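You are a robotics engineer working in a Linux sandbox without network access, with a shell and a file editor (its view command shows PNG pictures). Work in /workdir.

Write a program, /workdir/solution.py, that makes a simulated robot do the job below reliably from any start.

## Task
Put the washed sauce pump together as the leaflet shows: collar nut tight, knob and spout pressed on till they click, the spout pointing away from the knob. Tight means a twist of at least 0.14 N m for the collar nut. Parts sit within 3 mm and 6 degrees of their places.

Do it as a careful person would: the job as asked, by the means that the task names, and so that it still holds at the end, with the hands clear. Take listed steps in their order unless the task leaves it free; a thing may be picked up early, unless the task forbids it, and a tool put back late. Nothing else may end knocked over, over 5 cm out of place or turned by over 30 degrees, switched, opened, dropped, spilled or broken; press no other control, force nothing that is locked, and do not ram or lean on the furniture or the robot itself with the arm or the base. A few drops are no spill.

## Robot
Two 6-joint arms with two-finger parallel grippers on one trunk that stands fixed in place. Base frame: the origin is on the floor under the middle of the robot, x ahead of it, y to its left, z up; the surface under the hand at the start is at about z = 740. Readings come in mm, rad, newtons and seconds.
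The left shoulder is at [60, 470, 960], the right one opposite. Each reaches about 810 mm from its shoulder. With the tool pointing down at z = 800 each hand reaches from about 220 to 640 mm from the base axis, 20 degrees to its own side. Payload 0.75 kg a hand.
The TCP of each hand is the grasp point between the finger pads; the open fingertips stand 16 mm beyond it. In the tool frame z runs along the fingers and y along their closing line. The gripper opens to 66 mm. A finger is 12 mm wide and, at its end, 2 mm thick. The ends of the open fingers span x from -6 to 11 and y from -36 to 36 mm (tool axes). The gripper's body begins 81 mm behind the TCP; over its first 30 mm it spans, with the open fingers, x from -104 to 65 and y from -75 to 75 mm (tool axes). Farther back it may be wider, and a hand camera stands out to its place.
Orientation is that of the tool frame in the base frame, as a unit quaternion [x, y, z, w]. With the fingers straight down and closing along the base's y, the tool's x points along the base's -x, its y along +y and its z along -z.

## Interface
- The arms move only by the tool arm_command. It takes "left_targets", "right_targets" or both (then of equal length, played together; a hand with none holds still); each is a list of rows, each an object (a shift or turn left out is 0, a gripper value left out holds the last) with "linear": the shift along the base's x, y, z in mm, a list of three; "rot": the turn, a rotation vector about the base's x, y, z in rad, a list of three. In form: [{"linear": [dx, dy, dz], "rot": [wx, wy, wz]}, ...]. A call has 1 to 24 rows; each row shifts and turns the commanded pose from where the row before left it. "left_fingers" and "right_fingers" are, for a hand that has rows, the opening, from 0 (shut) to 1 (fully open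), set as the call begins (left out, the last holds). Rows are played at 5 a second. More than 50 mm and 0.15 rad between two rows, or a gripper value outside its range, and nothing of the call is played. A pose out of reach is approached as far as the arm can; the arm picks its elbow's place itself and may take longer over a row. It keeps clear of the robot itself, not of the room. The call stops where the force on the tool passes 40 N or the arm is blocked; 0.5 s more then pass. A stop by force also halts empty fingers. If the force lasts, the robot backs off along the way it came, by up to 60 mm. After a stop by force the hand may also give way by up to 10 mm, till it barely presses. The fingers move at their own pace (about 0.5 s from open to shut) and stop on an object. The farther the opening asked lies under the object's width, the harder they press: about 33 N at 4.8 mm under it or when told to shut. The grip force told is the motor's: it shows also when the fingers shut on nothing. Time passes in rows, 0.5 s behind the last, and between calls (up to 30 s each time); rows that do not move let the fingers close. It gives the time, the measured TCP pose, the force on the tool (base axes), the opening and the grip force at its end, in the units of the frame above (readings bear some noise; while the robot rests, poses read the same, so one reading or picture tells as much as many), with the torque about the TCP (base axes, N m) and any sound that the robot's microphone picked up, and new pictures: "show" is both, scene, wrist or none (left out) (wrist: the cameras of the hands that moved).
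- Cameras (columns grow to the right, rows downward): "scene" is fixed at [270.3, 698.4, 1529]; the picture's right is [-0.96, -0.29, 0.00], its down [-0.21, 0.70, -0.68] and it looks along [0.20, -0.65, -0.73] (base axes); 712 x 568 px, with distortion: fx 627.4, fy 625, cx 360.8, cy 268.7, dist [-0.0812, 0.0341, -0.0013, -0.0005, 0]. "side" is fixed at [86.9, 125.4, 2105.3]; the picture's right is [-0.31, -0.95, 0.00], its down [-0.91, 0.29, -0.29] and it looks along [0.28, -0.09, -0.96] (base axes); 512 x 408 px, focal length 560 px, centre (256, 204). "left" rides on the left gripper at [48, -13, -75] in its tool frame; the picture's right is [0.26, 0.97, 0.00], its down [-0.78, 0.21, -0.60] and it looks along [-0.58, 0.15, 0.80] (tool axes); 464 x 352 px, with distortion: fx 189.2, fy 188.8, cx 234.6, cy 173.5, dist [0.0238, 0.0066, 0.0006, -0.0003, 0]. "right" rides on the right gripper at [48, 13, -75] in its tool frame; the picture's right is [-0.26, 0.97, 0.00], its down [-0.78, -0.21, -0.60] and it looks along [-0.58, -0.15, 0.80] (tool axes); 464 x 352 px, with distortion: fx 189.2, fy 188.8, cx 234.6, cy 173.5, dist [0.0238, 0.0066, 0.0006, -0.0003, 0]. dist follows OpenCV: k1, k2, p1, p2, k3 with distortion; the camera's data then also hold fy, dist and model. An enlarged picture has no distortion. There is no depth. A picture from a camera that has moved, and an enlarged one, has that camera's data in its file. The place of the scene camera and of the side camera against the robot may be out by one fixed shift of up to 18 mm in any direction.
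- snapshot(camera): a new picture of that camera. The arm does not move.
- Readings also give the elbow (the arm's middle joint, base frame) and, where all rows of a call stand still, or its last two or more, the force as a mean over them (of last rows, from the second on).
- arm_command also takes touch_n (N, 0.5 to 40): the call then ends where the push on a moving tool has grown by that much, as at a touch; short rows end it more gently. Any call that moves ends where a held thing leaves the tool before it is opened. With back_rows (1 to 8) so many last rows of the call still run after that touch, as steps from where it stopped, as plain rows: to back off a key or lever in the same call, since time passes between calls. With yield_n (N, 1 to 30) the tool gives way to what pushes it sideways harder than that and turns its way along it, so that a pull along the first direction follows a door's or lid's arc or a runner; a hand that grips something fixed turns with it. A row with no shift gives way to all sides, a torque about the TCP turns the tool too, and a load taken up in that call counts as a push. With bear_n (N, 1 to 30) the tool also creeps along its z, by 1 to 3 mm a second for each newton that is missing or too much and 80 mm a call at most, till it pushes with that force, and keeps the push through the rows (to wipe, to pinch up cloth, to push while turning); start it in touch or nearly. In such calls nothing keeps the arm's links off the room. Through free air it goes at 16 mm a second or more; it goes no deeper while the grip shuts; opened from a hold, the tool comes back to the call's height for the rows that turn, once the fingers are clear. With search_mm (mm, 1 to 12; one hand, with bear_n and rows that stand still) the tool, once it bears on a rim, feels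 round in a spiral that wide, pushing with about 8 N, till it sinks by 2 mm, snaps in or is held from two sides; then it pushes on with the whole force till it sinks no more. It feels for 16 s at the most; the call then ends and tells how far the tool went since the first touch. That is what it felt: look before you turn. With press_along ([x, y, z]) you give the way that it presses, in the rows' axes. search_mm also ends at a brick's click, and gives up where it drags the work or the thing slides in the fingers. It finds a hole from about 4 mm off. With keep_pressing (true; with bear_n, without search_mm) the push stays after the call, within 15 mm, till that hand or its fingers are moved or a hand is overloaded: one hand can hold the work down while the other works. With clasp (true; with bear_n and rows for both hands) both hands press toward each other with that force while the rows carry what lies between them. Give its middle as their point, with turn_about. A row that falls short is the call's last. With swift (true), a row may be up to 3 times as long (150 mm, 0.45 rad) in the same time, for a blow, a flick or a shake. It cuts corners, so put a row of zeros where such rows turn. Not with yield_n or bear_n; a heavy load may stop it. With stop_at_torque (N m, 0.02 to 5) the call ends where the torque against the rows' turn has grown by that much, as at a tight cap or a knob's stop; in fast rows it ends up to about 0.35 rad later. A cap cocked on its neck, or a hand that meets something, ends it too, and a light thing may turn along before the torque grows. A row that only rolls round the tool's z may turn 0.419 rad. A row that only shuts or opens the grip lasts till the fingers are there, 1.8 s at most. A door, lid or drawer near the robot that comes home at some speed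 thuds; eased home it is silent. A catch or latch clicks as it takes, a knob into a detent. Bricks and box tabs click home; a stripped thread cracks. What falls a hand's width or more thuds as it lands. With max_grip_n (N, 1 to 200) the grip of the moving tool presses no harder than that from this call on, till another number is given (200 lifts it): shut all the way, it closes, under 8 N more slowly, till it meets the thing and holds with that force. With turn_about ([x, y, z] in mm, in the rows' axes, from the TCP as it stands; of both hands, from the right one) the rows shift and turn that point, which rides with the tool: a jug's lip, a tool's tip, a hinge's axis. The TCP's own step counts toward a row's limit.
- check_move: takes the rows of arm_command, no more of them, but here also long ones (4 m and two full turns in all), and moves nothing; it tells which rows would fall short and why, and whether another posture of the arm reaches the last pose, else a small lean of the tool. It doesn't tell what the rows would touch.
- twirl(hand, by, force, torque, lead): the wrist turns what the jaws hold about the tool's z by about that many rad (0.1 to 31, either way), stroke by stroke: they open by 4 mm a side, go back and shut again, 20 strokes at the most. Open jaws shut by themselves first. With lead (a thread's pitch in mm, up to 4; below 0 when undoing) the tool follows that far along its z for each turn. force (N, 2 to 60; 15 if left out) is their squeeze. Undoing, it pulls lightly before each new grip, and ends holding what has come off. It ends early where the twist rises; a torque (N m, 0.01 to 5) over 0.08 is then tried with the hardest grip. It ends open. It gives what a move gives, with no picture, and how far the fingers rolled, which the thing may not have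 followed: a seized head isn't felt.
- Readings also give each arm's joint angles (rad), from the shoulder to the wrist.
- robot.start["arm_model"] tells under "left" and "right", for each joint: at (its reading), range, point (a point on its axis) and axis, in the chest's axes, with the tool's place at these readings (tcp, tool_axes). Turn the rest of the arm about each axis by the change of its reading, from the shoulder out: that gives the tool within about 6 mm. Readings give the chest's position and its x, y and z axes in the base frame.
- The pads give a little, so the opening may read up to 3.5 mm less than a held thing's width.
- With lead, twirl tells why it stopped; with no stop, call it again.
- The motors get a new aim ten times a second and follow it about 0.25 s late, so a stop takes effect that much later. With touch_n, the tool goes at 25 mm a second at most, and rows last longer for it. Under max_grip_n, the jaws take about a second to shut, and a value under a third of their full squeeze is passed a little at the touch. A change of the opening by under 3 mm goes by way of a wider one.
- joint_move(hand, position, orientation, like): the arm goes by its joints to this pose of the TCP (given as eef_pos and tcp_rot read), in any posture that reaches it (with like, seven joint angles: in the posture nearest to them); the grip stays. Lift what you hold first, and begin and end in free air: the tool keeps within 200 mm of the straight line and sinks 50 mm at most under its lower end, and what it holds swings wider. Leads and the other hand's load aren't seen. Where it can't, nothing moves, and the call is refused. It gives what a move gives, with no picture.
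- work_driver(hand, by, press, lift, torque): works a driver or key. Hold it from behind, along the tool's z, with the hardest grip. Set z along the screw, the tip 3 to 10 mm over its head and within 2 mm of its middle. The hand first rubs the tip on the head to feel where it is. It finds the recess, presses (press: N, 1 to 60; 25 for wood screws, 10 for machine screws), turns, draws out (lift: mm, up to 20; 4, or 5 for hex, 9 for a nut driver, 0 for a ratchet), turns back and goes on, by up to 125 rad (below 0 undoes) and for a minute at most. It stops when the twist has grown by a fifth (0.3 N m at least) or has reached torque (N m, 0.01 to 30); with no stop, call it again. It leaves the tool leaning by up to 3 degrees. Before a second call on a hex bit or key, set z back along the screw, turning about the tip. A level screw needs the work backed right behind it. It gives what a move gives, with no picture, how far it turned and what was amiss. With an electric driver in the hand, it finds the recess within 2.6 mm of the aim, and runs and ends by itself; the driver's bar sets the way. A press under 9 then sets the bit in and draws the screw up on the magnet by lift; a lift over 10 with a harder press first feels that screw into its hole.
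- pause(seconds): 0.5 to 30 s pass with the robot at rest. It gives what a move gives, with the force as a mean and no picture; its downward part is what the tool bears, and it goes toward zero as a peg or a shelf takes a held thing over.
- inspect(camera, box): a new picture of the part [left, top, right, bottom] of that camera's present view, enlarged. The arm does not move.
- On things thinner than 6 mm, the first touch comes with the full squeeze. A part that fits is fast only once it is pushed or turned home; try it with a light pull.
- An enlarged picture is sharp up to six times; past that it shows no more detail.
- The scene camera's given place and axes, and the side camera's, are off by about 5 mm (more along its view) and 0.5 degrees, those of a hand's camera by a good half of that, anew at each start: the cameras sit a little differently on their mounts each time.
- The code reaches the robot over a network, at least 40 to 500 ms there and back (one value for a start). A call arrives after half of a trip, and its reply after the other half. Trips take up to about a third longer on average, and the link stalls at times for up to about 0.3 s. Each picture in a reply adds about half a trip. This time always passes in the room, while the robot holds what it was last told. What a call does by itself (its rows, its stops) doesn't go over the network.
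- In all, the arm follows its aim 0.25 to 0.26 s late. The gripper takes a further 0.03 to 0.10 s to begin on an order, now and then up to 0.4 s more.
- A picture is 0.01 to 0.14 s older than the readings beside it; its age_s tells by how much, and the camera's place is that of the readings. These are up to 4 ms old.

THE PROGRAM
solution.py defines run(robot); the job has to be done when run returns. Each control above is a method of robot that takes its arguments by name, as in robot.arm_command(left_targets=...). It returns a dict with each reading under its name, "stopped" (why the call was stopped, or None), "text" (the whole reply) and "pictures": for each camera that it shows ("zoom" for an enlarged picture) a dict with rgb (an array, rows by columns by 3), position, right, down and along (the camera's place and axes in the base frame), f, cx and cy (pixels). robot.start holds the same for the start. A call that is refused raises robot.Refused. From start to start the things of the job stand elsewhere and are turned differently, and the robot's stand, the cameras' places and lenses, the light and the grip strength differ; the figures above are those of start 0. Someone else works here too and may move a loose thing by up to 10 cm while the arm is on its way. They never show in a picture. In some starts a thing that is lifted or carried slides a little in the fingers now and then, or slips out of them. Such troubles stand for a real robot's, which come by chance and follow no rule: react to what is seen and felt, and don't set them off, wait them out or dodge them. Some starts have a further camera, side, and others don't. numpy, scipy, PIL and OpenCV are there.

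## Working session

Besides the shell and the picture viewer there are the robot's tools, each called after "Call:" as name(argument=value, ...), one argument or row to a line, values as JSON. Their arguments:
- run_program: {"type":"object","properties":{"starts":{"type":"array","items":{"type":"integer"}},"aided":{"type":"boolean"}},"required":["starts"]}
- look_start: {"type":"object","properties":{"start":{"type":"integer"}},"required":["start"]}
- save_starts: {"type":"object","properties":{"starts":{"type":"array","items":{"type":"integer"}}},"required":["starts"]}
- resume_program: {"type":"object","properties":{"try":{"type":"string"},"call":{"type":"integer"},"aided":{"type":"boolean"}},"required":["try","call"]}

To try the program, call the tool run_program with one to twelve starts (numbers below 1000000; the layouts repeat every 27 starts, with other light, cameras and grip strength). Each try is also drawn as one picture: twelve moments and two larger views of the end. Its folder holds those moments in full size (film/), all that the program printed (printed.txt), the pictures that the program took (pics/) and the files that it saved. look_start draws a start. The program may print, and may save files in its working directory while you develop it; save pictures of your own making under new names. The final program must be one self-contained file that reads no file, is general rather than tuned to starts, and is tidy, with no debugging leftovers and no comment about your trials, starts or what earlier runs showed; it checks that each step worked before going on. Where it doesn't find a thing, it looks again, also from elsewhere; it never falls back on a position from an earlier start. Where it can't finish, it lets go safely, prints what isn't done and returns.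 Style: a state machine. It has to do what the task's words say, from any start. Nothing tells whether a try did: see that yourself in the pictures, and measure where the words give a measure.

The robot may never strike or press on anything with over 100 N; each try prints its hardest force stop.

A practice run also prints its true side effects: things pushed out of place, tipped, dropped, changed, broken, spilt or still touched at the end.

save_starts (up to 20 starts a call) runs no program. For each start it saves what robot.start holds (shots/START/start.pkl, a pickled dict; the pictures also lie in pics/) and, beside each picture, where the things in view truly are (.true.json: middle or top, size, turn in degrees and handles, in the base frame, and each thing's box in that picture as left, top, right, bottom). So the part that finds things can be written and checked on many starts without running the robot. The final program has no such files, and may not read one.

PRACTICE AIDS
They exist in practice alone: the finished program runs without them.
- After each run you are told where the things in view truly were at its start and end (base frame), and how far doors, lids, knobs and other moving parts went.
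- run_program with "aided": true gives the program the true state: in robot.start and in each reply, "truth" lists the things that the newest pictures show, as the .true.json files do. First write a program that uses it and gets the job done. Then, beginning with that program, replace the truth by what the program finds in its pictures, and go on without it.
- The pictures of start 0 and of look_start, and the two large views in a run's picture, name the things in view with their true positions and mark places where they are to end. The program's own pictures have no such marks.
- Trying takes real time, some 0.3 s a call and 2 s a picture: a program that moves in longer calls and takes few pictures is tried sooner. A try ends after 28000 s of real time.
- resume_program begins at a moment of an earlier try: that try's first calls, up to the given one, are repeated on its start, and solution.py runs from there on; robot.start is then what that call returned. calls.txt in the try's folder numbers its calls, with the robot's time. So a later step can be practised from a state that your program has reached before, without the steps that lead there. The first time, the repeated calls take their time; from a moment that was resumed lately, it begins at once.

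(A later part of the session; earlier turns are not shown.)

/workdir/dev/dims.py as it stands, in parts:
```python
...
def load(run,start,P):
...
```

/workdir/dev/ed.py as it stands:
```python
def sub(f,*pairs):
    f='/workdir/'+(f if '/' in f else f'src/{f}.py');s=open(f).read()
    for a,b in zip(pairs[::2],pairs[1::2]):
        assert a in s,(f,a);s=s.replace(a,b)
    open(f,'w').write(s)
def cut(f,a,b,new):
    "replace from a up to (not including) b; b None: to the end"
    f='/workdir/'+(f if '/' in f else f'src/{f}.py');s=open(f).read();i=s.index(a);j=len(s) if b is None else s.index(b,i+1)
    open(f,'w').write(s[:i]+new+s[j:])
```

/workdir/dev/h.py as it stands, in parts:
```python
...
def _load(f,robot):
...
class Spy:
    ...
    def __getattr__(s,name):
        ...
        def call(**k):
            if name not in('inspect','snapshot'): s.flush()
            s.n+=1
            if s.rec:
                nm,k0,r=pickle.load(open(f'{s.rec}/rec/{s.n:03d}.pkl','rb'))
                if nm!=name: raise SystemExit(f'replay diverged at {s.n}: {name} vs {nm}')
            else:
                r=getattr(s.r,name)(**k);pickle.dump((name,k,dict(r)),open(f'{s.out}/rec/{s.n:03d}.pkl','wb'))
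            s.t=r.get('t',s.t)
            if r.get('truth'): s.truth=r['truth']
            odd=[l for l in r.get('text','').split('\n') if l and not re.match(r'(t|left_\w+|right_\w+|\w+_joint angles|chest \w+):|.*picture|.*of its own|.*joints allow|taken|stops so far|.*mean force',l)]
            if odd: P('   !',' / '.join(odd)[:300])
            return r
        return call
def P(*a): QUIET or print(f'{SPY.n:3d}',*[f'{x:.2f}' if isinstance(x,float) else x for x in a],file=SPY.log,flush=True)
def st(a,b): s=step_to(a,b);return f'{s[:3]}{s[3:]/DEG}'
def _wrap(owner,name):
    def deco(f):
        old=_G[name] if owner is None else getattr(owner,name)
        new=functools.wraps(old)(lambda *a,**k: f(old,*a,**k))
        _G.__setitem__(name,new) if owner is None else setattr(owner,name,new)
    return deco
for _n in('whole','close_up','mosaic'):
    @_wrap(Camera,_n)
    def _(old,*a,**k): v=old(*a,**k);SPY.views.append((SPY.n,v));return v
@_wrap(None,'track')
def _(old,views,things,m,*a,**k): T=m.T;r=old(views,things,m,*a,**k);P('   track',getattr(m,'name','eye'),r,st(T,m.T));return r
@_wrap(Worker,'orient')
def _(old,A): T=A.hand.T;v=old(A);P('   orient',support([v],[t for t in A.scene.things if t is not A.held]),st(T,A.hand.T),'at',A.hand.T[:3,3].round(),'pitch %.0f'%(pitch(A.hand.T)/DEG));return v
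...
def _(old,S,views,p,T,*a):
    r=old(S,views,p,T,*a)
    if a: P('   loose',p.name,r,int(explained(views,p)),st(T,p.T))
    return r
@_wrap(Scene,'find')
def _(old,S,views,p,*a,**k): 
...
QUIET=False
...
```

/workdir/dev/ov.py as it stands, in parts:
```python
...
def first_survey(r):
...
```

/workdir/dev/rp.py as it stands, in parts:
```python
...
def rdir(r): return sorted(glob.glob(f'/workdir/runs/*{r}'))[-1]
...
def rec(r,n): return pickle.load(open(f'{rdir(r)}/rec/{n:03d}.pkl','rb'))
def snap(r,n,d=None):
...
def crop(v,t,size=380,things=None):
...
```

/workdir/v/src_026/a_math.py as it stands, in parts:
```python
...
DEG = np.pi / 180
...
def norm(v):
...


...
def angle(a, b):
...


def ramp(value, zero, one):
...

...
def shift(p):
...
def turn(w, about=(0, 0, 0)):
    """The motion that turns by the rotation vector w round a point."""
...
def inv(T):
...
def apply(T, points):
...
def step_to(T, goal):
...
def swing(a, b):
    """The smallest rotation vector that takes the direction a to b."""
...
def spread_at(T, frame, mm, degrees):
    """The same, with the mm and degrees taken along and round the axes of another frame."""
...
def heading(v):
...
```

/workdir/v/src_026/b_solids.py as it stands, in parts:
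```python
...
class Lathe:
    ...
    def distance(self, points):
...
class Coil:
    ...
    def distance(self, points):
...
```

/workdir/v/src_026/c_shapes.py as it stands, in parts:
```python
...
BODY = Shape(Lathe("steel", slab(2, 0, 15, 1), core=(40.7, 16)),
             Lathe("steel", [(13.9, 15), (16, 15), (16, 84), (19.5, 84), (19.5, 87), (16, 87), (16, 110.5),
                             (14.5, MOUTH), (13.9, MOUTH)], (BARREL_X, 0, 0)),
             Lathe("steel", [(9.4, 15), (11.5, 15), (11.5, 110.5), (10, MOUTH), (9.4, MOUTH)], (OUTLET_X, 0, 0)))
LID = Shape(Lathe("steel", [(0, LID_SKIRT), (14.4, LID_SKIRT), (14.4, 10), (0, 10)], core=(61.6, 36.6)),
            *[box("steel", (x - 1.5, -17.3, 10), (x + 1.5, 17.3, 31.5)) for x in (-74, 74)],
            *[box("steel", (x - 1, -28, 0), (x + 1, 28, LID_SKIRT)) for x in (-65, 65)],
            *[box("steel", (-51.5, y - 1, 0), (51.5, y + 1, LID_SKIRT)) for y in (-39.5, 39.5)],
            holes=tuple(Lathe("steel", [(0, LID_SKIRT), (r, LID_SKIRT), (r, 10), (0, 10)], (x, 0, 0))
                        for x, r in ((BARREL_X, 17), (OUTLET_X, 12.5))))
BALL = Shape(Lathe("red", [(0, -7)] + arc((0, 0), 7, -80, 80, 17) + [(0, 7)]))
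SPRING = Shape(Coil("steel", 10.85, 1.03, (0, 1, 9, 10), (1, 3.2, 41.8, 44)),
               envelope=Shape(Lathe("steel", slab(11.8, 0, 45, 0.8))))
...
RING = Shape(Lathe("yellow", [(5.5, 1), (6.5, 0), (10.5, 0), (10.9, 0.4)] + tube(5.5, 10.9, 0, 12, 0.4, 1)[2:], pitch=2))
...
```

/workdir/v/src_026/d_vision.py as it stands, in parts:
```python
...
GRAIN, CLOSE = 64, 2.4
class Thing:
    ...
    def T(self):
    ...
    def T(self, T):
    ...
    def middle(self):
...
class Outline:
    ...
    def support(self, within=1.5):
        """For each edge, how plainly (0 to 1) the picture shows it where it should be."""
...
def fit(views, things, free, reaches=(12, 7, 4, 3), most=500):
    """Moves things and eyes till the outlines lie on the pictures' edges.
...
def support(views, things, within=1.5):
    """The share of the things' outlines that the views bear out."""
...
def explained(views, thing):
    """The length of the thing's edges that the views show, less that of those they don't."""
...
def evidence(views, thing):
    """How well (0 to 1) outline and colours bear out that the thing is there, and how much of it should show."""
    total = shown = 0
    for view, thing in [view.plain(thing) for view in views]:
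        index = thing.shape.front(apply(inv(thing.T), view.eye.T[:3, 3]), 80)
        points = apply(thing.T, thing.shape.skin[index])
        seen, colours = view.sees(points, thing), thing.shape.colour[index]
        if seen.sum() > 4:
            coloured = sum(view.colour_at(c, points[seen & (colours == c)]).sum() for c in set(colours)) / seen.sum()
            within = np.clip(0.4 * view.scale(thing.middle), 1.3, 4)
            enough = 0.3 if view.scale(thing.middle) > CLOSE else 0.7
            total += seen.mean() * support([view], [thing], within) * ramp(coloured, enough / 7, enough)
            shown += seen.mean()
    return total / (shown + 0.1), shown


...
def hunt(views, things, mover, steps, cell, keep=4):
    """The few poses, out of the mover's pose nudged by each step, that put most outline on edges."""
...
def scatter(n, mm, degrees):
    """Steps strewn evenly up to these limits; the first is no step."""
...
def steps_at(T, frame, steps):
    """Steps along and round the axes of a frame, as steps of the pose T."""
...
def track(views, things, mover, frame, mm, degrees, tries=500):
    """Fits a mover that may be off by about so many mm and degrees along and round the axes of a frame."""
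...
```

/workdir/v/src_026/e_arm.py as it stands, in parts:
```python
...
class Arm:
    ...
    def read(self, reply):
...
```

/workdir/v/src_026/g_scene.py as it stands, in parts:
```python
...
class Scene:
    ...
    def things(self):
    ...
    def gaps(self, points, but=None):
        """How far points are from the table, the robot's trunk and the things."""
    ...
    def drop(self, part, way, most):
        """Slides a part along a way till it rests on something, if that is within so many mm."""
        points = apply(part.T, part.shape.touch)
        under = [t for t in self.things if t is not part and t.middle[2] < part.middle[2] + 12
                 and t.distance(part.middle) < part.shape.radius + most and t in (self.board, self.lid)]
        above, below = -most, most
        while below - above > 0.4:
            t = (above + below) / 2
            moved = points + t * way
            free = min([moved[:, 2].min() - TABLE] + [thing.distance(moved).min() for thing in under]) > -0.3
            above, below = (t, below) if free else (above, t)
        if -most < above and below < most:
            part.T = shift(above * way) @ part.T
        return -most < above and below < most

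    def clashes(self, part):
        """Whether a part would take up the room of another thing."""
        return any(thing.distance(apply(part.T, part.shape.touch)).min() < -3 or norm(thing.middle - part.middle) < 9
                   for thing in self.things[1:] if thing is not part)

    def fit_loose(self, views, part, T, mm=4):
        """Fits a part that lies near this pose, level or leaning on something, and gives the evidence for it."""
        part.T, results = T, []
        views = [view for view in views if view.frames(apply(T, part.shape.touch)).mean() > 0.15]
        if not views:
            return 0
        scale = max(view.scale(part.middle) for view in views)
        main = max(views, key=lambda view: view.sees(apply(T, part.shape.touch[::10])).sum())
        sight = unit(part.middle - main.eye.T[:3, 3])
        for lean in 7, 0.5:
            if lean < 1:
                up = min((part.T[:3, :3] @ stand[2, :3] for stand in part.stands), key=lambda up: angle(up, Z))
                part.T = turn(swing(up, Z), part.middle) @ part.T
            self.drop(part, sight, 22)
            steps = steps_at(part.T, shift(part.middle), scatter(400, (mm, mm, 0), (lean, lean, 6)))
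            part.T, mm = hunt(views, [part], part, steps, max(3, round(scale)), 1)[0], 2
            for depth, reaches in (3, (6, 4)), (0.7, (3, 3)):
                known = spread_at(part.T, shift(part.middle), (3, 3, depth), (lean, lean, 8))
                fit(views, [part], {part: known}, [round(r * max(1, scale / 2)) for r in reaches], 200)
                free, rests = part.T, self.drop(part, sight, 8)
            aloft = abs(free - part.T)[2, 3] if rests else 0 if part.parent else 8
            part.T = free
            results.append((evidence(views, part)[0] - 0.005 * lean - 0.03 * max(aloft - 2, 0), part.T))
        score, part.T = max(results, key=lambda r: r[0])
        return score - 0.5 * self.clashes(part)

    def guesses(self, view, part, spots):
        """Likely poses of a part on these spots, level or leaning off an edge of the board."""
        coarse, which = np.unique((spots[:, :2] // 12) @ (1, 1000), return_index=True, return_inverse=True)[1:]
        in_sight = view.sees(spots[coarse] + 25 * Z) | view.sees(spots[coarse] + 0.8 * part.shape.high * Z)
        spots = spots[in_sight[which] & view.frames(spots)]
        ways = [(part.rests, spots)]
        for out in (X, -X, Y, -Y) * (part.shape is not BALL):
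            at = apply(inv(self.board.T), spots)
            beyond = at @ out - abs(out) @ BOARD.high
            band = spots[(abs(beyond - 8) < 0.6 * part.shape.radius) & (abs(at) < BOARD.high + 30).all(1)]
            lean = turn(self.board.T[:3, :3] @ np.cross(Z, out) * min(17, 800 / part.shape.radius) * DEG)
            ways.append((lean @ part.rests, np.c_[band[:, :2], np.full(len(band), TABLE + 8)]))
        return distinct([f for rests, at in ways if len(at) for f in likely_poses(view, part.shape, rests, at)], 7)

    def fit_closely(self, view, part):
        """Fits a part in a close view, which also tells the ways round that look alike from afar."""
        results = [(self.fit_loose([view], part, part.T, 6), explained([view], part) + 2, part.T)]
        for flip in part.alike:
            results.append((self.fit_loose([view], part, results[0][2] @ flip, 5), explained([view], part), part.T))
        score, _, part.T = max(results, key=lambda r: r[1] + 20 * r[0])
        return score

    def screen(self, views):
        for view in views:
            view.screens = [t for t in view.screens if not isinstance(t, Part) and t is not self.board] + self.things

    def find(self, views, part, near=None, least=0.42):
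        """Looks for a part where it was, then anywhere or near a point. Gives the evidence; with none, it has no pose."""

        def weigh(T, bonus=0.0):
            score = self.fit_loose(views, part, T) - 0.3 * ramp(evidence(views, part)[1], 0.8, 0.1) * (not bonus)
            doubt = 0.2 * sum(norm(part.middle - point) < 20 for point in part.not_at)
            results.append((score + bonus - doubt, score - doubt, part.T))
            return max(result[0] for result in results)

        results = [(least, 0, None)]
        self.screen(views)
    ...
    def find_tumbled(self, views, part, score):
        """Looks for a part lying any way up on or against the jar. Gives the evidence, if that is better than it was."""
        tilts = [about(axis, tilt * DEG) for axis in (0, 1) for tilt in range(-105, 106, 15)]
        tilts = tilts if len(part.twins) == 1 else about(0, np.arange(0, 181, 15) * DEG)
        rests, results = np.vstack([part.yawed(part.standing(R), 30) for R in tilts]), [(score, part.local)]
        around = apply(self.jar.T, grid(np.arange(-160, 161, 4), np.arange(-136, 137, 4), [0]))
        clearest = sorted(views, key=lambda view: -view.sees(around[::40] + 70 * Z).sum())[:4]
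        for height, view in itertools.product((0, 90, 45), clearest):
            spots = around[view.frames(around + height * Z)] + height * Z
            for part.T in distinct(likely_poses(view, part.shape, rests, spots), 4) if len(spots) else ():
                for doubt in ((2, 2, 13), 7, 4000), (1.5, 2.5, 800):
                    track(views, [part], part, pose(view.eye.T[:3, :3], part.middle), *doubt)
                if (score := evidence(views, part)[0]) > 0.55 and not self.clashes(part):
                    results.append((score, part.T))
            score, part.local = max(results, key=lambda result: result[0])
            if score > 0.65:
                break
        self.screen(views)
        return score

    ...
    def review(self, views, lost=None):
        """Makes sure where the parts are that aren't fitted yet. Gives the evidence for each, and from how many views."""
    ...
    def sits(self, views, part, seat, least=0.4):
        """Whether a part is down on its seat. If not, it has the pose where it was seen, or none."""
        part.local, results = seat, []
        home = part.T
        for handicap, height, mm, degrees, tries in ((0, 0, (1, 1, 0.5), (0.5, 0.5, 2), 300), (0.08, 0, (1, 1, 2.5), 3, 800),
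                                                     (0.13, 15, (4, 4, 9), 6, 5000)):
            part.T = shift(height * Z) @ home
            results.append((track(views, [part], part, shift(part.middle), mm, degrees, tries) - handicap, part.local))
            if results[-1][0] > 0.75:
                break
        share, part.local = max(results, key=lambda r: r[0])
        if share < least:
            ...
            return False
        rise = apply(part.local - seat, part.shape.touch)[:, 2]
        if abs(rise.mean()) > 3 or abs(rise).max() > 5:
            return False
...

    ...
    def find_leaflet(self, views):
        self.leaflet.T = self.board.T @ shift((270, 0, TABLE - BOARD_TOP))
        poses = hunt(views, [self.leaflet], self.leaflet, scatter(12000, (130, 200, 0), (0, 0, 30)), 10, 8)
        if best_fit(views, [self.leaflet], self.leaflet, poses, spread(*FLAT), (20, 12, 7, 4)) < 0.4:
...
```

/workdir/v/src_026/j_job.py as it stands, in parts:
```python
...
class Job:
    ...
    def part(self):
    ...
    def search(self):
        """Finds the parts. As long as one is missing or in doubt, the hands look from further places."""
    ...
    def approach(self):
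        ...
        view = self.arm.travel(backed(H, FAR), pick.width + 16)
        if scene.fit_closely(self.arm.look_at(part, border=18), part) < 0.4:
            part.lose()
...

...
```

View /workdir/v/a.png

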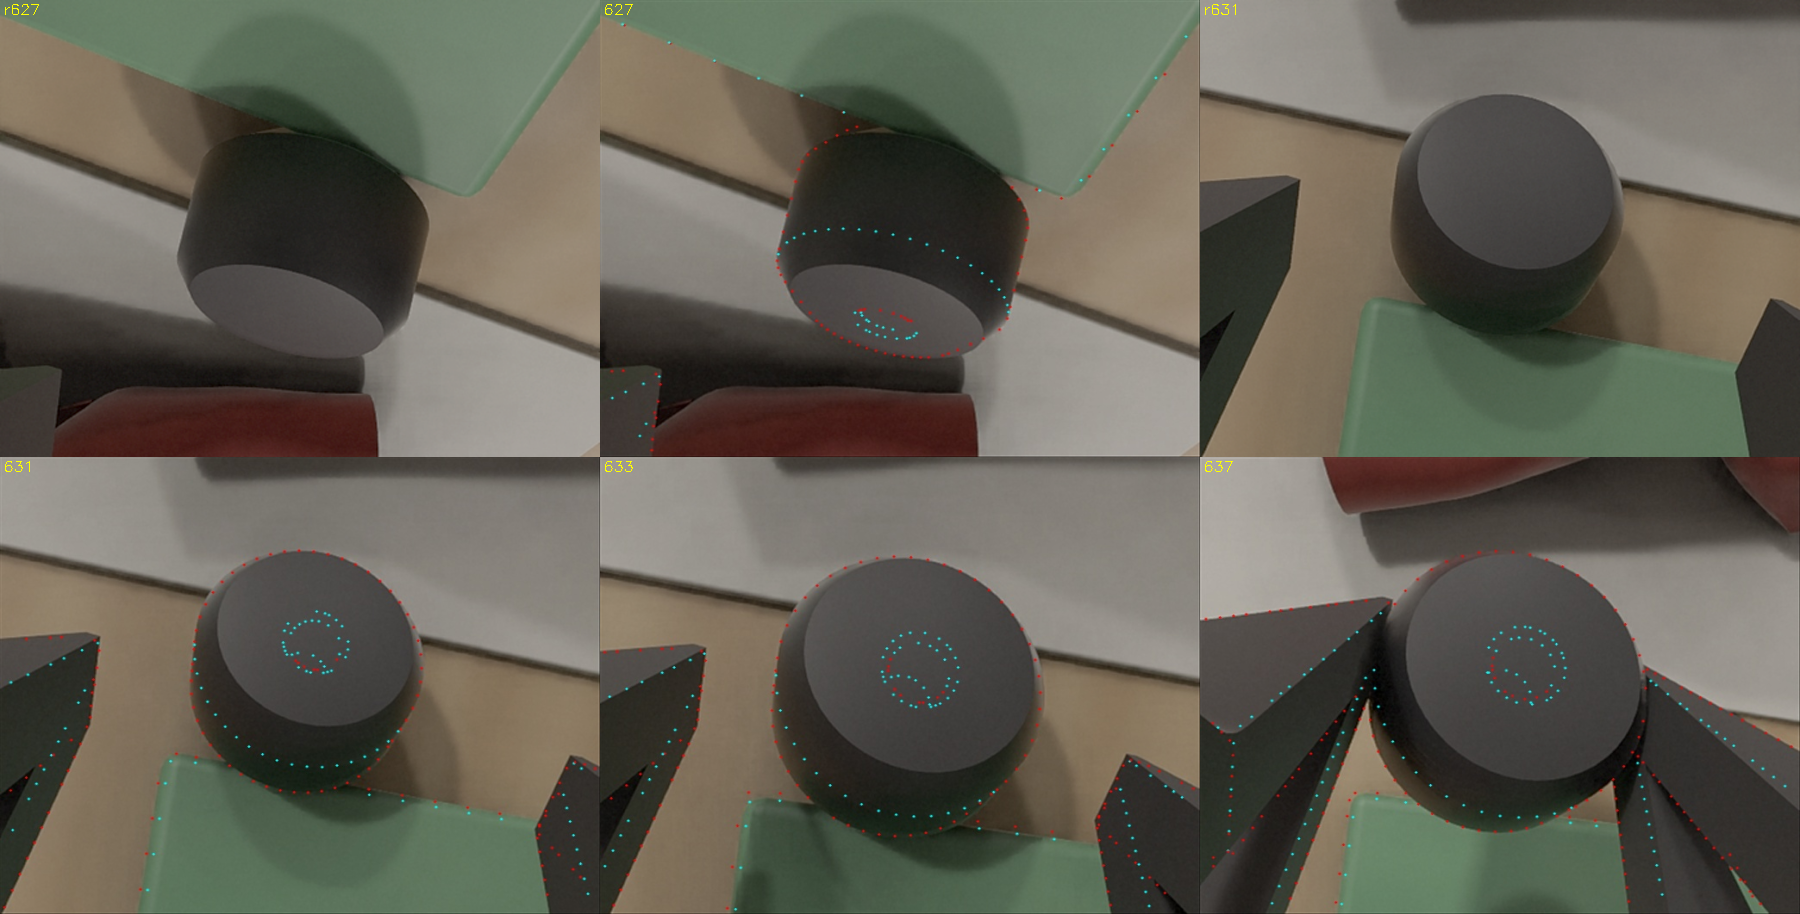

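```bash
cd /workdir && cat > dev/t_close.py <<'E'
exec(open('/workdir/dev/ov.py').read())
k0,kn=int(sys.argv[1]),int(sys.argv[2]);pat=sys.argv[3] if len(sys.argv)>3 else '.';N=0;sc=[]
for d in sorted(glob.glob('/workdir/runs/02[2356789]_start*'))[k0::kn]:
    r=os.path.basename(d)
    for f in sorted(glob.glob(d+'/ck/*_approach.pkl')):
        J=_load(f,SPY);p=J.part;n=int(os.path.basename(f).split('_')[0])
        if p.parent or not re.search(pat,p.name) or p.shape is BALL: continue
        try:
            while True:
                n+=1;R=rec(r,n)
                if R[0]=='inspect': break
            v=snap(r,n)
        except FileNotFoundError: continue
        v.screens=[t for t in v.screens if t.name=='finger']+J.scene.things
        tr=[t for t in R[2].get('truth',[]) if t['name'].endswith(p.name.split()[-1]) and norm(np.array(t['centre'])-p.middle)<30]
        if not tr: continue
        s=J.scene.fit_closely(v,p);t=angle(p.T[:3,2],Z)/DEG;tt=tr[0]['tilt'];N+=1;sc.append(s)
        dt=min(abs(t-tt),abs(180-t-tt)) if p.shape in(RING,SPRING) else abs(t-tt)
        dy=abs((heading(p.T[:,0])/DEG-tr[0]['yaw']+180)%360-180) if p.shape in(LID,BODY) and tt<30 else 0
        if s<.6 or dt>6 or dy>10: print(r,n,p.name,'%.2f t%.0f/%.0f dy%.0f'%(s,t,tt,dy),flush=True)
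print(N,np.mean(sc))
E
time (python3 dev/t_close.py 0 2 > v/o1.txt 2>&1 & python3 dev/t_close.py 1 2 > v/o2.txt 2>&1; wait; cat v/o1.txt v/o2.txt | sort)
```

```text
022_start30 456 ring 0.36 t97/0 dy0
022_start30 492 ring 0.26 t88/0 dy0
022_start41 140 lid 0.59 t6/5 dy0
022_start41 49 pump body 0.59 t1/0 dy0
022_start45 47 pump body 0.59 t1/0 dy0
022_start45 611 knob 0.51 t178/16 dy0
022_start46 279 plunger 0.55 t0/0 dy0
023_start33 83 pump body 0.58 t0/0 dy0
023_start35 177 pump body 0.57 t1/0 dy0
023_start36 168 spring 0.47 t2/0 dy0
023_start36 171 spring 0.55 t2/0 dy0
023_start36 580 spout 0.59 t23/23 dy0
023_start37 126 pump body 0.48 t16/16 dy1
023_start37 182 pump body 0.23 t7/0 dy48
023_start39 56 pump body 0.55 t0/0 dy0
023_start39 84 pump body 0.36 t0/0 dy24
025_start29 55 pump body -0.09 t2/46 dy0
025_start59 761 spout 0.58 t96/94 dy0
025_start64 36 pump body 0.39 t20/16 dy2
025_start64 88 pump body 0.35 t18/16 dy0
025_start66 42 pump body 0.53 t1/0 dy2
025_start70 20 pump body 0.58 t0/0 dy0
025_start70 484 spout 0.55 t25/23 dy0
026_start29 48 pump body 0.59 t0/0 dy1
026_start55 24 pump body 0.57 t0/0 dy1
026_start55 321 collar nut 0.47 t6/0 dy0
026_start60 593 spout 0.58 t24/23 dy0
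026_start60 67 pump body 0.59 t1/0 dy0
026_start64 36 pump body 0.43 t12/16 dy3
026_start66 42 pump body 0.51 t1/0 dy2
026_start68 627 knob 0.57 t165/15 dy0
026_start68 631 knob 0.65 t173/15 dy0
148 0.7311920137883801
152 0.7198387438002385
real	0m48.146s
user	1m24.696s
sys	0m2.466s
```

```bash
cd /workdir && python3 - <<'E'
import sys;sys.path.insert(0,'/workdir/dev')
from ed import *
cut('g_scene','        for lean in 7, 0.5:','        score, part.T = max(results, key=lambda r: r[0])\n        return score - 0.5','''        for lean, resting in [(8, False)] * (scale > CLOSE) + [(7, True), (0.5, True)]:
            if lean < 1:
                up = min((part.T[:3, :3] @ stand[2, :3] for stand in part.stands), key=lambda up: angle(up, Z))
                part.T = turn(swing(up, Z), part.middle) @ part.T
            if resting:
                self.drop(part, sight, 22)
            steps = scatter(400, (mm, mm, 0), (lean, lean, 6)) if resting else scatter(5000, mm, 1.5 * lean)
            steps = steps_at(part.T, shift(part.middle), steps)
            part.T, mm = hunt(views, [part], part, steps, max(3, round(scale)), 1)[0], 2 if resting else 4
            for depth, reaches in (3, (6, 4)), (0.7, (3, 3)):
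                known = spread_at(part.T, shift(part.middle), (3, 3, depth), (lean, lean, 8))
                fit(views, [part], {part: known}, [round(r * max(1, scale / 2)) for r in reaches], 200)
                if resting and depth > 1:
                    self.drop(part, sight, 8)
            aloft = abs(self.gaps(apply(part.T, part.shape.touch), part).min()) * (not part.parent)
            results.append((evidence(views, part)[0] - 0.005 * lean - 0.18 * ramp(aloft, 2, 8), part.T))
''')
sub('g_scene','''            part.T = shift(above * way) @ part.T
        return -most < above and below < most
''','''            part.T = shift(above * way) @ part.T
''',
'''scatter(12000, (130, 200, 0), (0, 0, 30)), 10, 8)''','''scatter(12000, (85, 190, 0), (0, 0, 26)), 10, 8)''',
'''        if abs(rise.mean()) > 3 or abs(rise).max() > 5:''','''        if not -5.5 < rise.mean() < 3 or rise.max() > 5 or rise.min() < -7:''')
E
time (python3 dev/t_close.py 0 2 > v/o1.txt 2>&1 & python3 dev/t_close.py 1 2 > v/o2.txt 2>&1; wait; cat v/o1.txt v/o2.txt | sort)
```

```text
                                            ~^^^^^^^^^^^^
                                            ~^^^^^^^^^^^^
                         ~~~~~~~~~~~~~^~~~~~~~~~~~~~~~~
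                         ~~~~~~~~~~~~~^~~~~~~~~~~~~~~~~
                ~~~~~~~~~~~~~~^^^^^^^^^^^^^^^^^^^^^^^^^
                ~~~~~~~~~~~~~~^^^^^^^^^^^^^^^^^^^^^^^^^
    for lean, resting in [(8, False)] * (scale > CLOSE) + [(7, True), (0.5, True)]:
    for lean, resting in [(8, False)] * (scale > CLOSE) + [(7, True), (0.5, True)]:
    new=functools.wraps(old)(lambda *a,**k: f(old,*a,**k))
    new=functools.wraps(old)(lambda *a,**k: f(old,*a,**k))
    r=old(S,views,p,T,*a)
    r=old(S,views,p,T,*a)
    results = [(self.fit_loose([view], part, part.T, 6), explained([view], part) + 2, part.T)]
    results = [(self.fit_loose([view], part, part.T, 6), explained([view], part) + 2, part.T)]
    s=J.scene.fit_closely(v,p);t=angle(p.T[:3,2],Z)/DEG;tt=tr[0]['tilt'];N+=1;sc.append(s)
    s=J.scene.fit_closely(v,p);t=angle(p.T[:3,2],Z)/DEG;tt=tr[0]['tilt'];N+=1;sc.append(s)
  File "/workdir/dev/h.py", line 49, in <lambda>
  File "/workdir/dev/h.py", line 49, in <lambda>
  File "/workdir/dev/h.py", line 63, in _
  File "/workdir/dev/h.py", line 63, in _
  File "/workdir/dev/t_close.py", line 17, in <module>
  File "/workdir/dev/t_close.py", line 17, in <module>
  File "/workdir/src/g_scene.py", line 102, in fit_loose
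  File "/workdir/src/g_scene.py", line 102, in fit_loose
  File "/workdir/src/g_scene.py", line 137, in fit_closely
  File "/workdir/src/g_scene.py", line 137, in fit_closely
Traceback (most recent call last):
Traceback (most recent call last):
TypeError: can't multiply sequence by non-int of type 'numpy.bool'
TypeError: can't multiply sequence by non-int of type 'numpy.bool'
real	0m1.866s
user	0m3.255s
sys	0m0.242s
```

```bash
cd /workdir && sed -i 's/\[(8, False)\] \* (scale > CLOSE)/[(8, False)] * int(scale > CLOSE)/' src/g_scene.py
time (python3 dev/t_close.py 0 2 > v/o1.txt 2>&1 & python3 dev/t_close.py 1 2 > v/o2.txt 2>&1; wait; cat v/o1.txt v/o2.txt | sort)
```

```text
022_start30 456 ring 0.84 t169/0 dy0
022_start30 492 ring 0.24 t92/0 dy0
022_start41 647 knob 0.83 t2/15 dy0
022_start45 47 pump body 0.59 t1/0 dy0
022_start45 611 knob 0.58 t179/16 dy0
023_start33 83 pump body 0.58 t0/0 dy0
023_start35 177 pump body 0.56 t1/0 dy0
023_start36 168 spring 0.53 t2/0 dy0
023_start36 171 spring 0.53 t2/0 dy0
023_start36 580 spout 0.59 t23/23 dy0
023_start37 126 pump body 0.48 t16/16 dy1
023_start37 182 pump body 0.40 t0/0 dy29
023_start39 56 pump body 0.55 t0/0 dy0
023_start39 84 pump body 0.45 t1/0 dy29
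025_start29 55 pump body 0.13 t18/46 dy0
025_start64 36 pump body 0.41 t21/16 dy2
025_start64 88 pump body 0.39 t19/16 dy0
025_start66 42 pump body 0.52 t1/0 dy1
025_start70 20 pump body 0.58 t0/0 dy0
025_start70 484 spout 0.60 t24/23 dy0
026_start29 48 pump body 0.59 t0/0 dy1
026_start55 24 pump body 0.57 t0/0 dy1
026_start55 321 collar nut 0.24 t0/0 dy0
026_start60 593 spout 0.58 t24/23 dy0
026_start60 67 pump body 0.57 t1/0 dy0
026_start64 36 pump body 0.33 t17/16 dy1
026_start66 42 pump body 0.46 t0/0 dy2
026_start68 631 knob 0.69 t173/15 dy0
148 0.7357830025958219
152 0.7237636148624474
real	1m5.786s
user	2m5.449s
sys	0m1.336s
```

```bash
cd /workdir && cat > dev/t_close1.py <<'E'
exec(open('/workdir/dev/ov.py').read())
ims=[]
for a in sys.argv[1:]:
    r,n=a.split(':');n=int(n);d=rdir(r)
    f=[f for f in sorted(glob.glob(d+'/ck/*_approach.pkl')) if int(os.path.basename(f).split('_')[0])<n][-1]
    J=_load(f,SPY);p=J.part;v=snap(r,n);v.screens=[t for t in v.screens if t.name=='finger']+J.scene.things
    row=[crop(v,p,300)];t0=angle(p.T[:3,2],Z)/DEG
    s=J.scene.fit_closely(v,p);row.append(crop(v,p,300));print(a,'%.2f'%s,'t %.0f>%.0f'%(t0,angle(p.T[:3,2],Z)/DEG),'sup %.2f ev %.2f'%(support([v],[p],3),evidence([v],p)[0]),'gap %.1f'%J.scene.gaps(apply(p.T,p.shape.touch),p).min(),'expl %.0f'%explained([v],p))
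    ims.append(np.vstack(row))
cv2.imwrite('v/a.png',np.hstack(ims))
E
python3 dev/t_close1.py 022_start30:492 022_start41:647 022_start45:611 026_start68:631 026_start64:36 026_start55:321 023_start39:84
```

```text
022_start30:492 0.24 t 85>92 sup 0.30 ev 0.24 gap -0.2 expl -8
022_start41:647 0.83 t 15>2 sup 0.94 ev 0.84 gap -2.5 expl 13
022_start45:611 0.58 t 90>179 sup 0.72 ev 0.60 gap -2.8 expl 5
026_start68:631 0.69 t 165>173 sup 0.81 ev 0.73 gap -1.3 expl 14
026_start64:36 0.33 t 16>17 sup 0.69 ev 0.40 gap -3.1 expl 15
026_start55:321 0.24 t 0>0 sup 0.93 ev 0.75 gap -0.2 expl 28
023_start39:84 0.45 t 0>1 sup 0.67 ev 0.45 gap 0.0 expl 14
```

View /workdir/v/a.png

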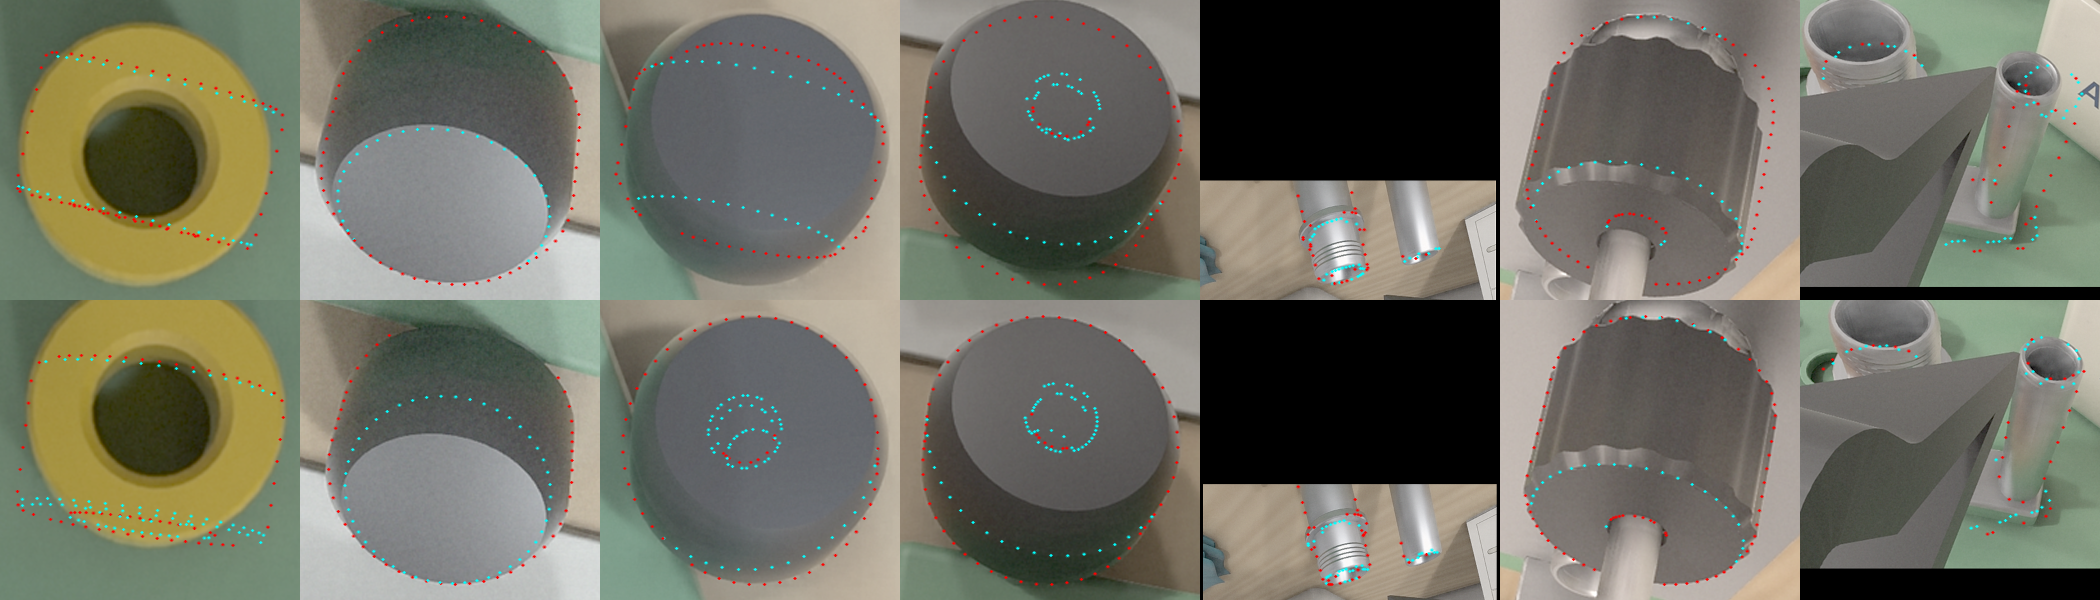

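```bash
cd /workdir && python3 - <<'E'
import sys;sys.path.insert(0,'/workdir/dev')
from ed import *
cut('g_scene','        for lean, resting in','    def guesses(','''        for lean in 7, 0.5:
            if lean < 1:
                up = min((part.T[:3, :3] @ stand[2, :3] for stand in part.stands), key=lambda up: angle(up, Z))
                part.T = turn(swing(up, Z), part.middle) @ part.T
            self.drop(part, sight, 22)
            steps = steps_at(part.T, shift(part.middle), scatter(400, (mm, mm, 0), (lean, lean, 6)))
            part.T, mm = hunt(views, [part], part, steps, max(3, round(scale)), 1)[0], 2
            for depth, reaches in (3, (6, 4)), (0.7, (3, 3)):
                self.drop(part, sight, 8 * (depth < 1))
                known = spread_at(part.T, shift(part.middle), (3, 3, depth), (lean, lean, 8))
                fit(views, [part], {part: known}, [round(r * max(1, scale / 2)) for r in reaches], 200)
            results.append((self.credit(views, part) - 0.005 * lean, part.T))
        score, part.T = max(results, key=lambda r: r[0])
        return score

''')
cut('g_scene','    def clashes(','    def fit_loose(','''    def credit(self, views, part):
        """The evidence for a part, less if it would hang in the air or take up the room of another thing."""
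        points = apply(part.T, part.shape.touch)
        aloft = abs(self.gaps(points, part).min()) * (not part.parent)
        near = [thing for thing in self.things[1:] if thing is not part and thing.distance(part.middle) < part.shape.radius]
        clash = any(thing.distance(points).min() < -3 for thing in near)
        clash |= any(norm(thing.middle - part.middle) < 9 for thing in near if thing.shape.radius < 35 or not thing.seated)
        return evidence(views, part)[0] - 0.18 * ramp(aloft, 2, 8) - 0.5 * clash

''')
cut('g_scene','    def fit_closely(','    def screen(','''    def fit_closely(self, view, part):
        """Fits a part in a close view, which also tells apart the ways round that look alike from afar."""

        def weigh(bonus):
            score = self.credit([view], part)
            results.append((explained([view], part) + 20 * score + bonus, score, part.T))

        results, scale, is_round = [], view.scale(part.middle), len(part.twins) > 1
        starts = [part.T, *(part.T @ flip for flip in part.alike)] + [shift(part.middle - part.shape.middle)] * is_round
        for start in starts:
            part.T, middle = start, shift(apply(start, part.shape.middle))
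            steps = steps_at(start, middle, scatter(8000, 6, (18, 18, 0) if is_round else (5, 5, 30)))
            for part.T in [start] + hunt([view], [part], part, steps, max(3, round(1.3 * scale)), 2):
                track([view], [part], part, shift(part.middle), 1.2, 3.5, 800)
                weigh(2 * (start is starts[0]))
        for start in starts[0], max(results, key=lambda r: r[0])[2]:
            self.fit_loose([view], part, start, 5)
            weigh(4)
        _, score, part.T = max(results, key=lambda r: r[0])
        return score

''')
sub('g_scene','''                if (score := evidence(views, part)[0]) > 0.55 and not self.clashes(part):''','''                if (score := self.credit(views, part)) > 0.5:''')
sub('d_vision','''    total = shown = 0
''','''    total, shown, doubt = 0, 0, 0.1
''','''            enough = 0.3 if view.scale(thing.middle) > CLOSE else 0.7
''','''            enough, doubt = (0.3, 0.04) if view.scale(thing.middle) > CLOSE else (0.7, doubt)
''','''(shown + 0.1), shown''','''(shown + doubt), shown''')
sub('dev/h.py','''    if a: P('   loose',p.name,r,int(explained(views,p)),st(T,p.T))
    return r
''','''    return r
@_wrap(Scene,'fit_closely')
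def _(old,S,v,p):
    global QUIET
    T=p.T;q=QUIET;QUIET=True
    try: r=old(S,v,p)
    finally: QUIET=q
    P('   close',p.name,r,int(explained([v],p)),st(T,p.T));return r
@_wrap(Scene,'find_tumbled')
def _(old,S,v,p,s):
    global QUIET
    q=QUIET;QUIET=True
    try: r=old(S,v,p,s)
    finally: QUIET=q
    P('   tumbled',p.name,float(s),float(r),r and p.middle.round(),r and angle(p.T[:3,2],Z)/DEG);return r
''')
E
time (python3 dev/t_close.py 0 2 > v/o1.txt 2>&1 & python3 dev/t_close.py 1 2 > v/o2.txt 2>&1; wait; cat v/o1.txt v/o2.txt | sort)
```

```text
023_start36 168 spring 0.70 t10/0 dy0
023_start36 171 spring 0.60 t1/0 dy0
023_start37 182 pump body 0.44 t0/0 dy29
023_start39 336 plunger 0.56 t107/99 dy0
023_start39 84 pump body 0.54 t1/0 dy29
025_start29 55 pump body 0.12 t2/46 dy0
148 0.8003431746309921
152 0.797233091591348
real	3m33.737s
user	6m43.612s
sys	0m1.809s
```

```bash
cd /workdir && sed -i 's/,300)/,420)/g' dev/t_close1.py; python3 dev/t_close1.py 023_start36:168 023_start37:182 023_start39:84 023_start39:336; dev/lg 023_start39 70 92 'settle' | cut -c1-120
```

```text
023_start36:168 0.70 t 84>10 sup 0.86 ev 0.70 gap -1.9 expl 25
023_start37:182 0.44 t 0>0 sup 0.53 ev 0.44 gap 1.0 expl 6
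023_start39:84 0.54 t 0>1 sup 0.68 ev 0.54 gap -0.2 expl 14
023_start39:336 0.56 t 96>107 sup 0.87 ev 0.74 gap -15.3 expl 24
 70 track eye 0.90 [-0.1 0.2 -0.7][0.2 -0.2 0.]
 72 gauge 49 37 52 89 [-13. -2.1 -0.8] [-1.1 2.1 -2.6] miss [-46. 9.7 -98.1][4.2 32.3 0.4]
 72 CARRY pump body left t=139
 72 RELAY [483. 88. 752.]
 77 orient 0.75 [-0.5 -0.3 -0.1][-0.3 -0.3 0.1] at [461. 104. 903.] pitch -30
 77 track pump body 0.60 [-4.9 -2.6 -1.9][-1.2 2.6 0.4]
 77 track pump body 0.62 [1.3 1.1 -1.5][0.2 -0.4 0.1]
 77 track pump body 0.59 [0.7 -3.5 0.1][-1.3 -0.5 -2.2]
 77 PUT pump body left t=153
 79 lower -4.56 F [0.5 -0.7 0.2]
 80 grip 48.80 0.10 [0.7 0.4 0.6] F [-0.2 1.2 1.]
 81 PLAN pump body left t=159
 81 pick 2.51 left 23
 81 true [489 110 808] t0 y-60 mine [483. 88. 808.]
 81 APPROACH pump body left t=159
 83 orient 0.65 [1.3 -0.3 2.][-0.4 0.3 0.2] at [465. 41. 894.] pitch -67
 84 loose pump body 0.36 9 [-5.1 5.6 0.9][0.2 0.2 9.3]
 84 loose pump body 0.22 -11 [0.6 0.1 0.1][0.4 -0.2 -1.9]
 84 find pump body 0 0
 84 TROUBLE the pump body is not where it was
 84 true [489 110 808] t0 y-60 mine None
 84 pick 2.51 left 23
 84 RECOVER pump body left t=162
 85 SURVEY pump body left t=166
```

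View /workdir/v/a.png

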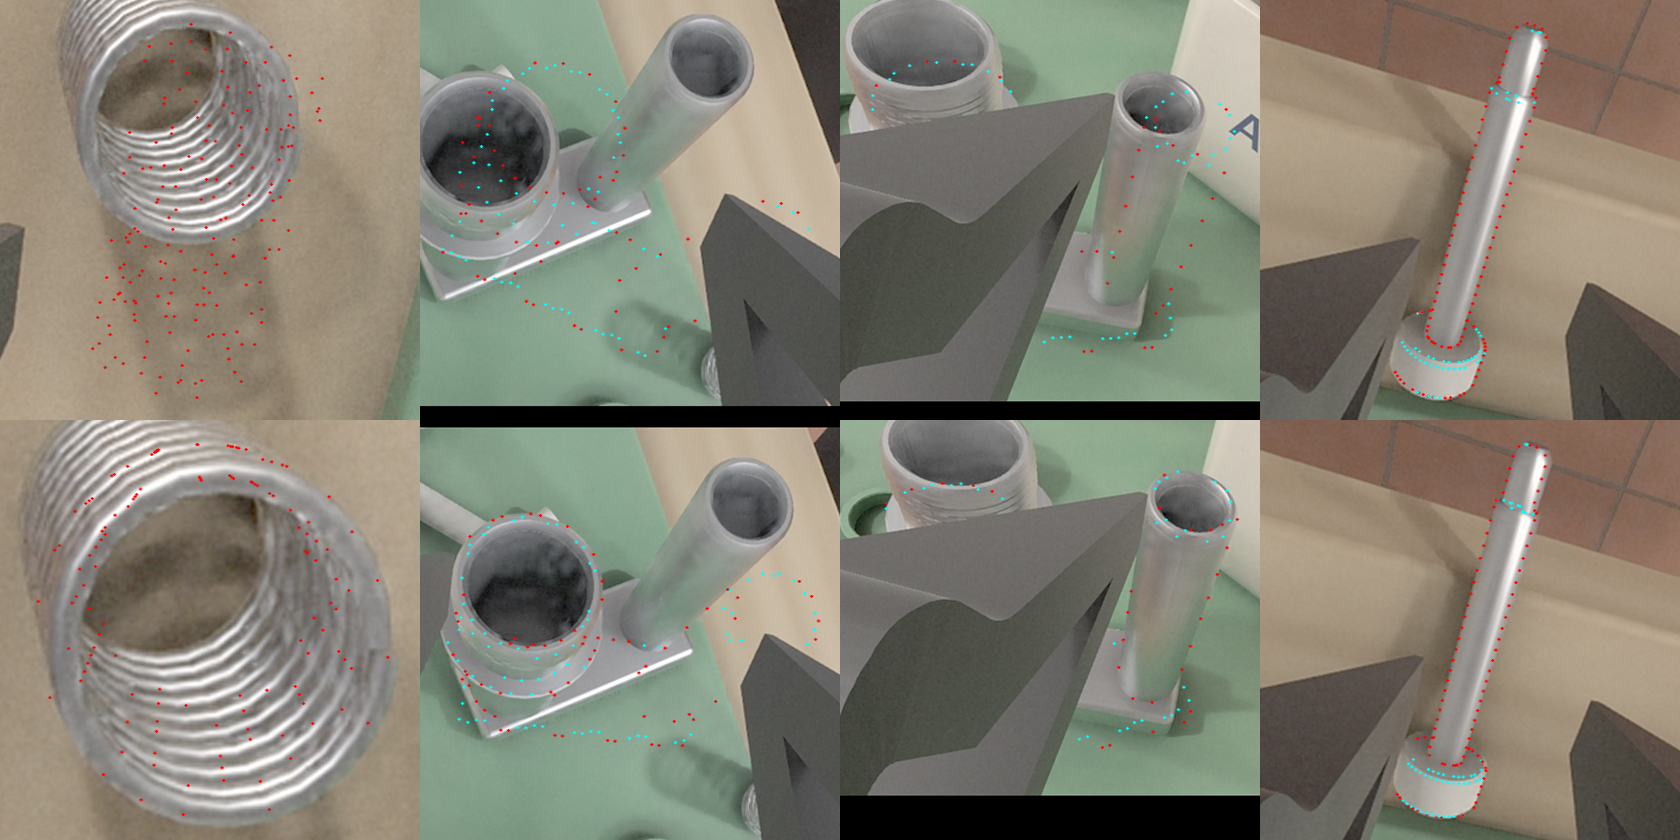

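```bash
cd /workdir && python3 - <<'E'
import sys;sys.path.insert(0,'/workdir/dev')
from ed import *
cut('g_scene','    def credit(','    def fit_loose(','''    def credit(self, views, part):
        """The evidence for a part, less if it would hang in the air or take up the room of another thing."""
        points = apply(part.T, part.shape.touch)
        gap = self.gaps(points, part).min() * (not part.parent)
        near = [thing for thing in self.things[1:] if thing is not part and thing.distance(part.middle) < part.shape.radius]
        clash = gap < -7 or any(thing.distance(points).min() < -3 for thing in near)
        clash |= any(norm(thing.middle - part.middle) < 9 for thing in near if thing.shape.radius < 35 or not thing.seated)
        return evidence(views, part)[0] - 0.18 * ramp(abs(gap), 2, 8) - 0.5 * clash

''')
sub('g_scene','''            steps = steps_at(start, middle, scatter(8000, 6, (18, 18, 0) if is_round else (5, 5, 30)))
''','''            ranges = [(6, (18, 18, 0))] if is_round else [(5, (5, 5, 12)), ((20, 20, 1), (0, 0, 55))]
            steps = steps_at(start, middle, np.vstack([scatter(6000, *limits) for limits in ranges]))
''')
sub('j_job','''border=18), part) < 0.4:''','''border=18), part) < 0.46:''')
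E
time (python3 dev/t_close.py 0 2 'body|plunger|lid|spout' > v/o1.txt 2>&1 & python3 dev/t_close.py 1 2 'body|plunger|lid|spout' > v/o2.txt 2>&1; wait; cat v/o1.txt v/o2.txt | sort); cat dev/t_survey.py
```

```text
023_start39 336 plunger 0.59 t101/99 dy0
025_start29 55 pump body 0.19 t5/46 dy0
78 0.7722398725328308
82 0.7573279111735118
import pickle,time,os
np.set_printoptions(precision=2,suppress=True,linewidth=200)
def run(robot):
    log=open('log.txt','w')
    def P(*a): print(*a,file=log,flush=True)
    start=int(os.getcwd().split('start')[-1]);t0=time.time()
    arms=[Arm(robot,h) for h in('left','right')]
    cams=[Camera(robot,c,Thing(None,told_pose(robot.start['pictures'][c]))) for c in('scene','side') if c in robot.start['pictures']]
    G=np.array([(x,y,750) for x in np.linspace(280,710,10) for y in np.linspace(-420,400,16)])
    def occl(A,q,eye):
        F=A.links.frames(q);pts=np.vstack([np.linspace(F[i][:3,3],F[j][:3,3],7) for i,j in((1,2),(2,3),(3,6))]);r=np.r_[[50]*7,[45]*7,45,50,75,85,70,45,30]
        w=unit(G-eye);d=norm(np.cross(w[:,None],(pts-eye)[None]));return (d<r).any(1).mean()
    for A in arms:
        A.park=min([np.array([a,-.9,2.25,0,1.5,0]) for a in(.5,0,-.6,-1.2)],key=lambda q:occl(A,q,cams[0].eye.T[:3,3]))
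        A.jump(A.park);P(A.park,A.reply['t'],time.time()-t0)
    area=np.array(list(itertools.product((250,760),(-480,480),(740,800))))
    D={}
    for c in cams:
        v=c.mosaic(area,.8,[]);D[c.name]=dict(rgb=v.rgb,f=v.f[0],cx=v.centre[0]+.5,cy=v.centre[1]+.5);P(v.size,time.time()-t0)
    pickle.dump(dict(D=D,start=robot.start,q=[A.q for A in arms]),open('data.pkl','wb'))
    if start not in(0,9): return
    R=[]
    for A in arms:
        osend=A.send
        def send(*a,**k):
            osend(*a,**k);R.append((A.side,A.aim,A.q,A.force,A.torque,A.reply['t']))
        A.send=send
        az=A.side*.75
        for r,tilt in((400,20),(670,38),(540,10),(480,-20)):
            T=shift(A.links.shoulder+[r*np.cos(az),r*np.sin(az),-20])@about(2,az+.3)@about(1,np.pi-tilt*DEG)
            q=A.links.nearest(T,A.q);A.follow(np.linspace(A.q,q,int(abs(q-A.q).sum()/.14)+2)[1:])
            P('at',r,tilt,step_to(A.hand.T,T)[:3],((A.aim-A.q)*1e3).round())
            for i in range(2):
                A.read(robot.pause(seconds=2));P('  creep',((A.aim-A.q)*1e3).round())
            for d in((0,0,-30),(3,0,0),(0,3,0),(-3,-3,0),(0,0,-8),(0,0,20)):
                T=shift(d)@T;o=[]
                for i in range(4):
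                    A.glide(T);o.append(step_to(A.hand.T,T)[:3].round(1))
                    if norm(o[-1])<.8: break
                P('  ',d,*o,(A.leads*1e3).round().astype(int).tolist())
        A.follow(np.linspace(A.q,A.park,20)[1:])
    pickle.dump(R,open('moves.pkl','wb'))
real	1m24.644s
user	2m36.942s
sys	0m1.455s
```

```bash
cd /workdir && python3 - <<'E'
import sys;sys.path.insert(0,'/workdir/dev')
from ed import *
sub('g_scene','''            results.append((score + bonus - doubt, score - doubt, part.T))
''','''            upset = 0.06 * (1 - part.T[2, 2]) * (part.shape.radius < 35)
            results.append((score + bonus - doubt - upset, score - doubt, part.T))
''')
E
cat > dev/t_review.py <<'E'
exec(open('/workdir/dev/ov.py').read())
k0,kn=int(sys.argv[1]),int(sys.argv[2])
for d in sorted(glob.glob('/workdir/runs/'+sys.argv[3]))[k0::kn]:
    r=os.path.basename(d);S,V=first_survey(r);t0=time.time()
    tr=pickle.load(open(d+'/start.pkl','rb'))['truth'];b=[t for t in tr if 'board' in t['name']][0];off_=(S.board.T[:3,3]-b['centre'])*(1,1,0)
    for p in S.parts: p.parent=p.local=None
    F=[v for v in V if v.cam in('scene','side')];L0=S.leaflet.T;S.find_leaflet(F);o=[]
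    if S.leaflet.local is None or norm(step_to(L0,S.leaflet.T)[:3])>8: o.append('leaflet %s'%(S.leaflet.local is not None and (inv(S.board.T)@S.leaflet.T)[:2,3]))
    S.review(F);R=S.review(V[:len(F)+2])
    for p in S.parts[1:]:
        if p.local is None: o.append(p.name+' MISSING');continue
        c=[t for t in tr if t['name'].endswith(p.name.split()[-1])]
        if not c: continue
        t=min(c,key=lambda t:norm(t['centre']+off_-p.middle));e=norm(t['centre']+off_-p.middle);a=angle(p.T[:3,2],Z)/DEG;tt=t['tilt']
        dt=0 if p.shape is BALL else min(abs(a-tt),abs(180-a-tt)) if p.shape in(RING,SPRING) else abs(a-tt)
        if e>9 or dt>12 or R[p][0]<.5: o.append('%s %.2f e%.0f t%.0f/%.0f'%(p.name,R[p][0],e,a,tt))
    print(r,len(V),'%.0fs'%(time.time()-t0),*o,sep=' | ',flush=True)
E
time (python3 dev/t_review.py 0 2 '02[236]_*' > v/o1.txt 2>&1 & python3 dev/t_review.py 1 2 '02[236]_*' > v/o2.txt 2>&1; wait; cat v/o1.txt v/o2.txt | sort)
```

```text
Still running in the background as job /tmp/bash_jobs.1000/82c90663732d (pid 8063).
```

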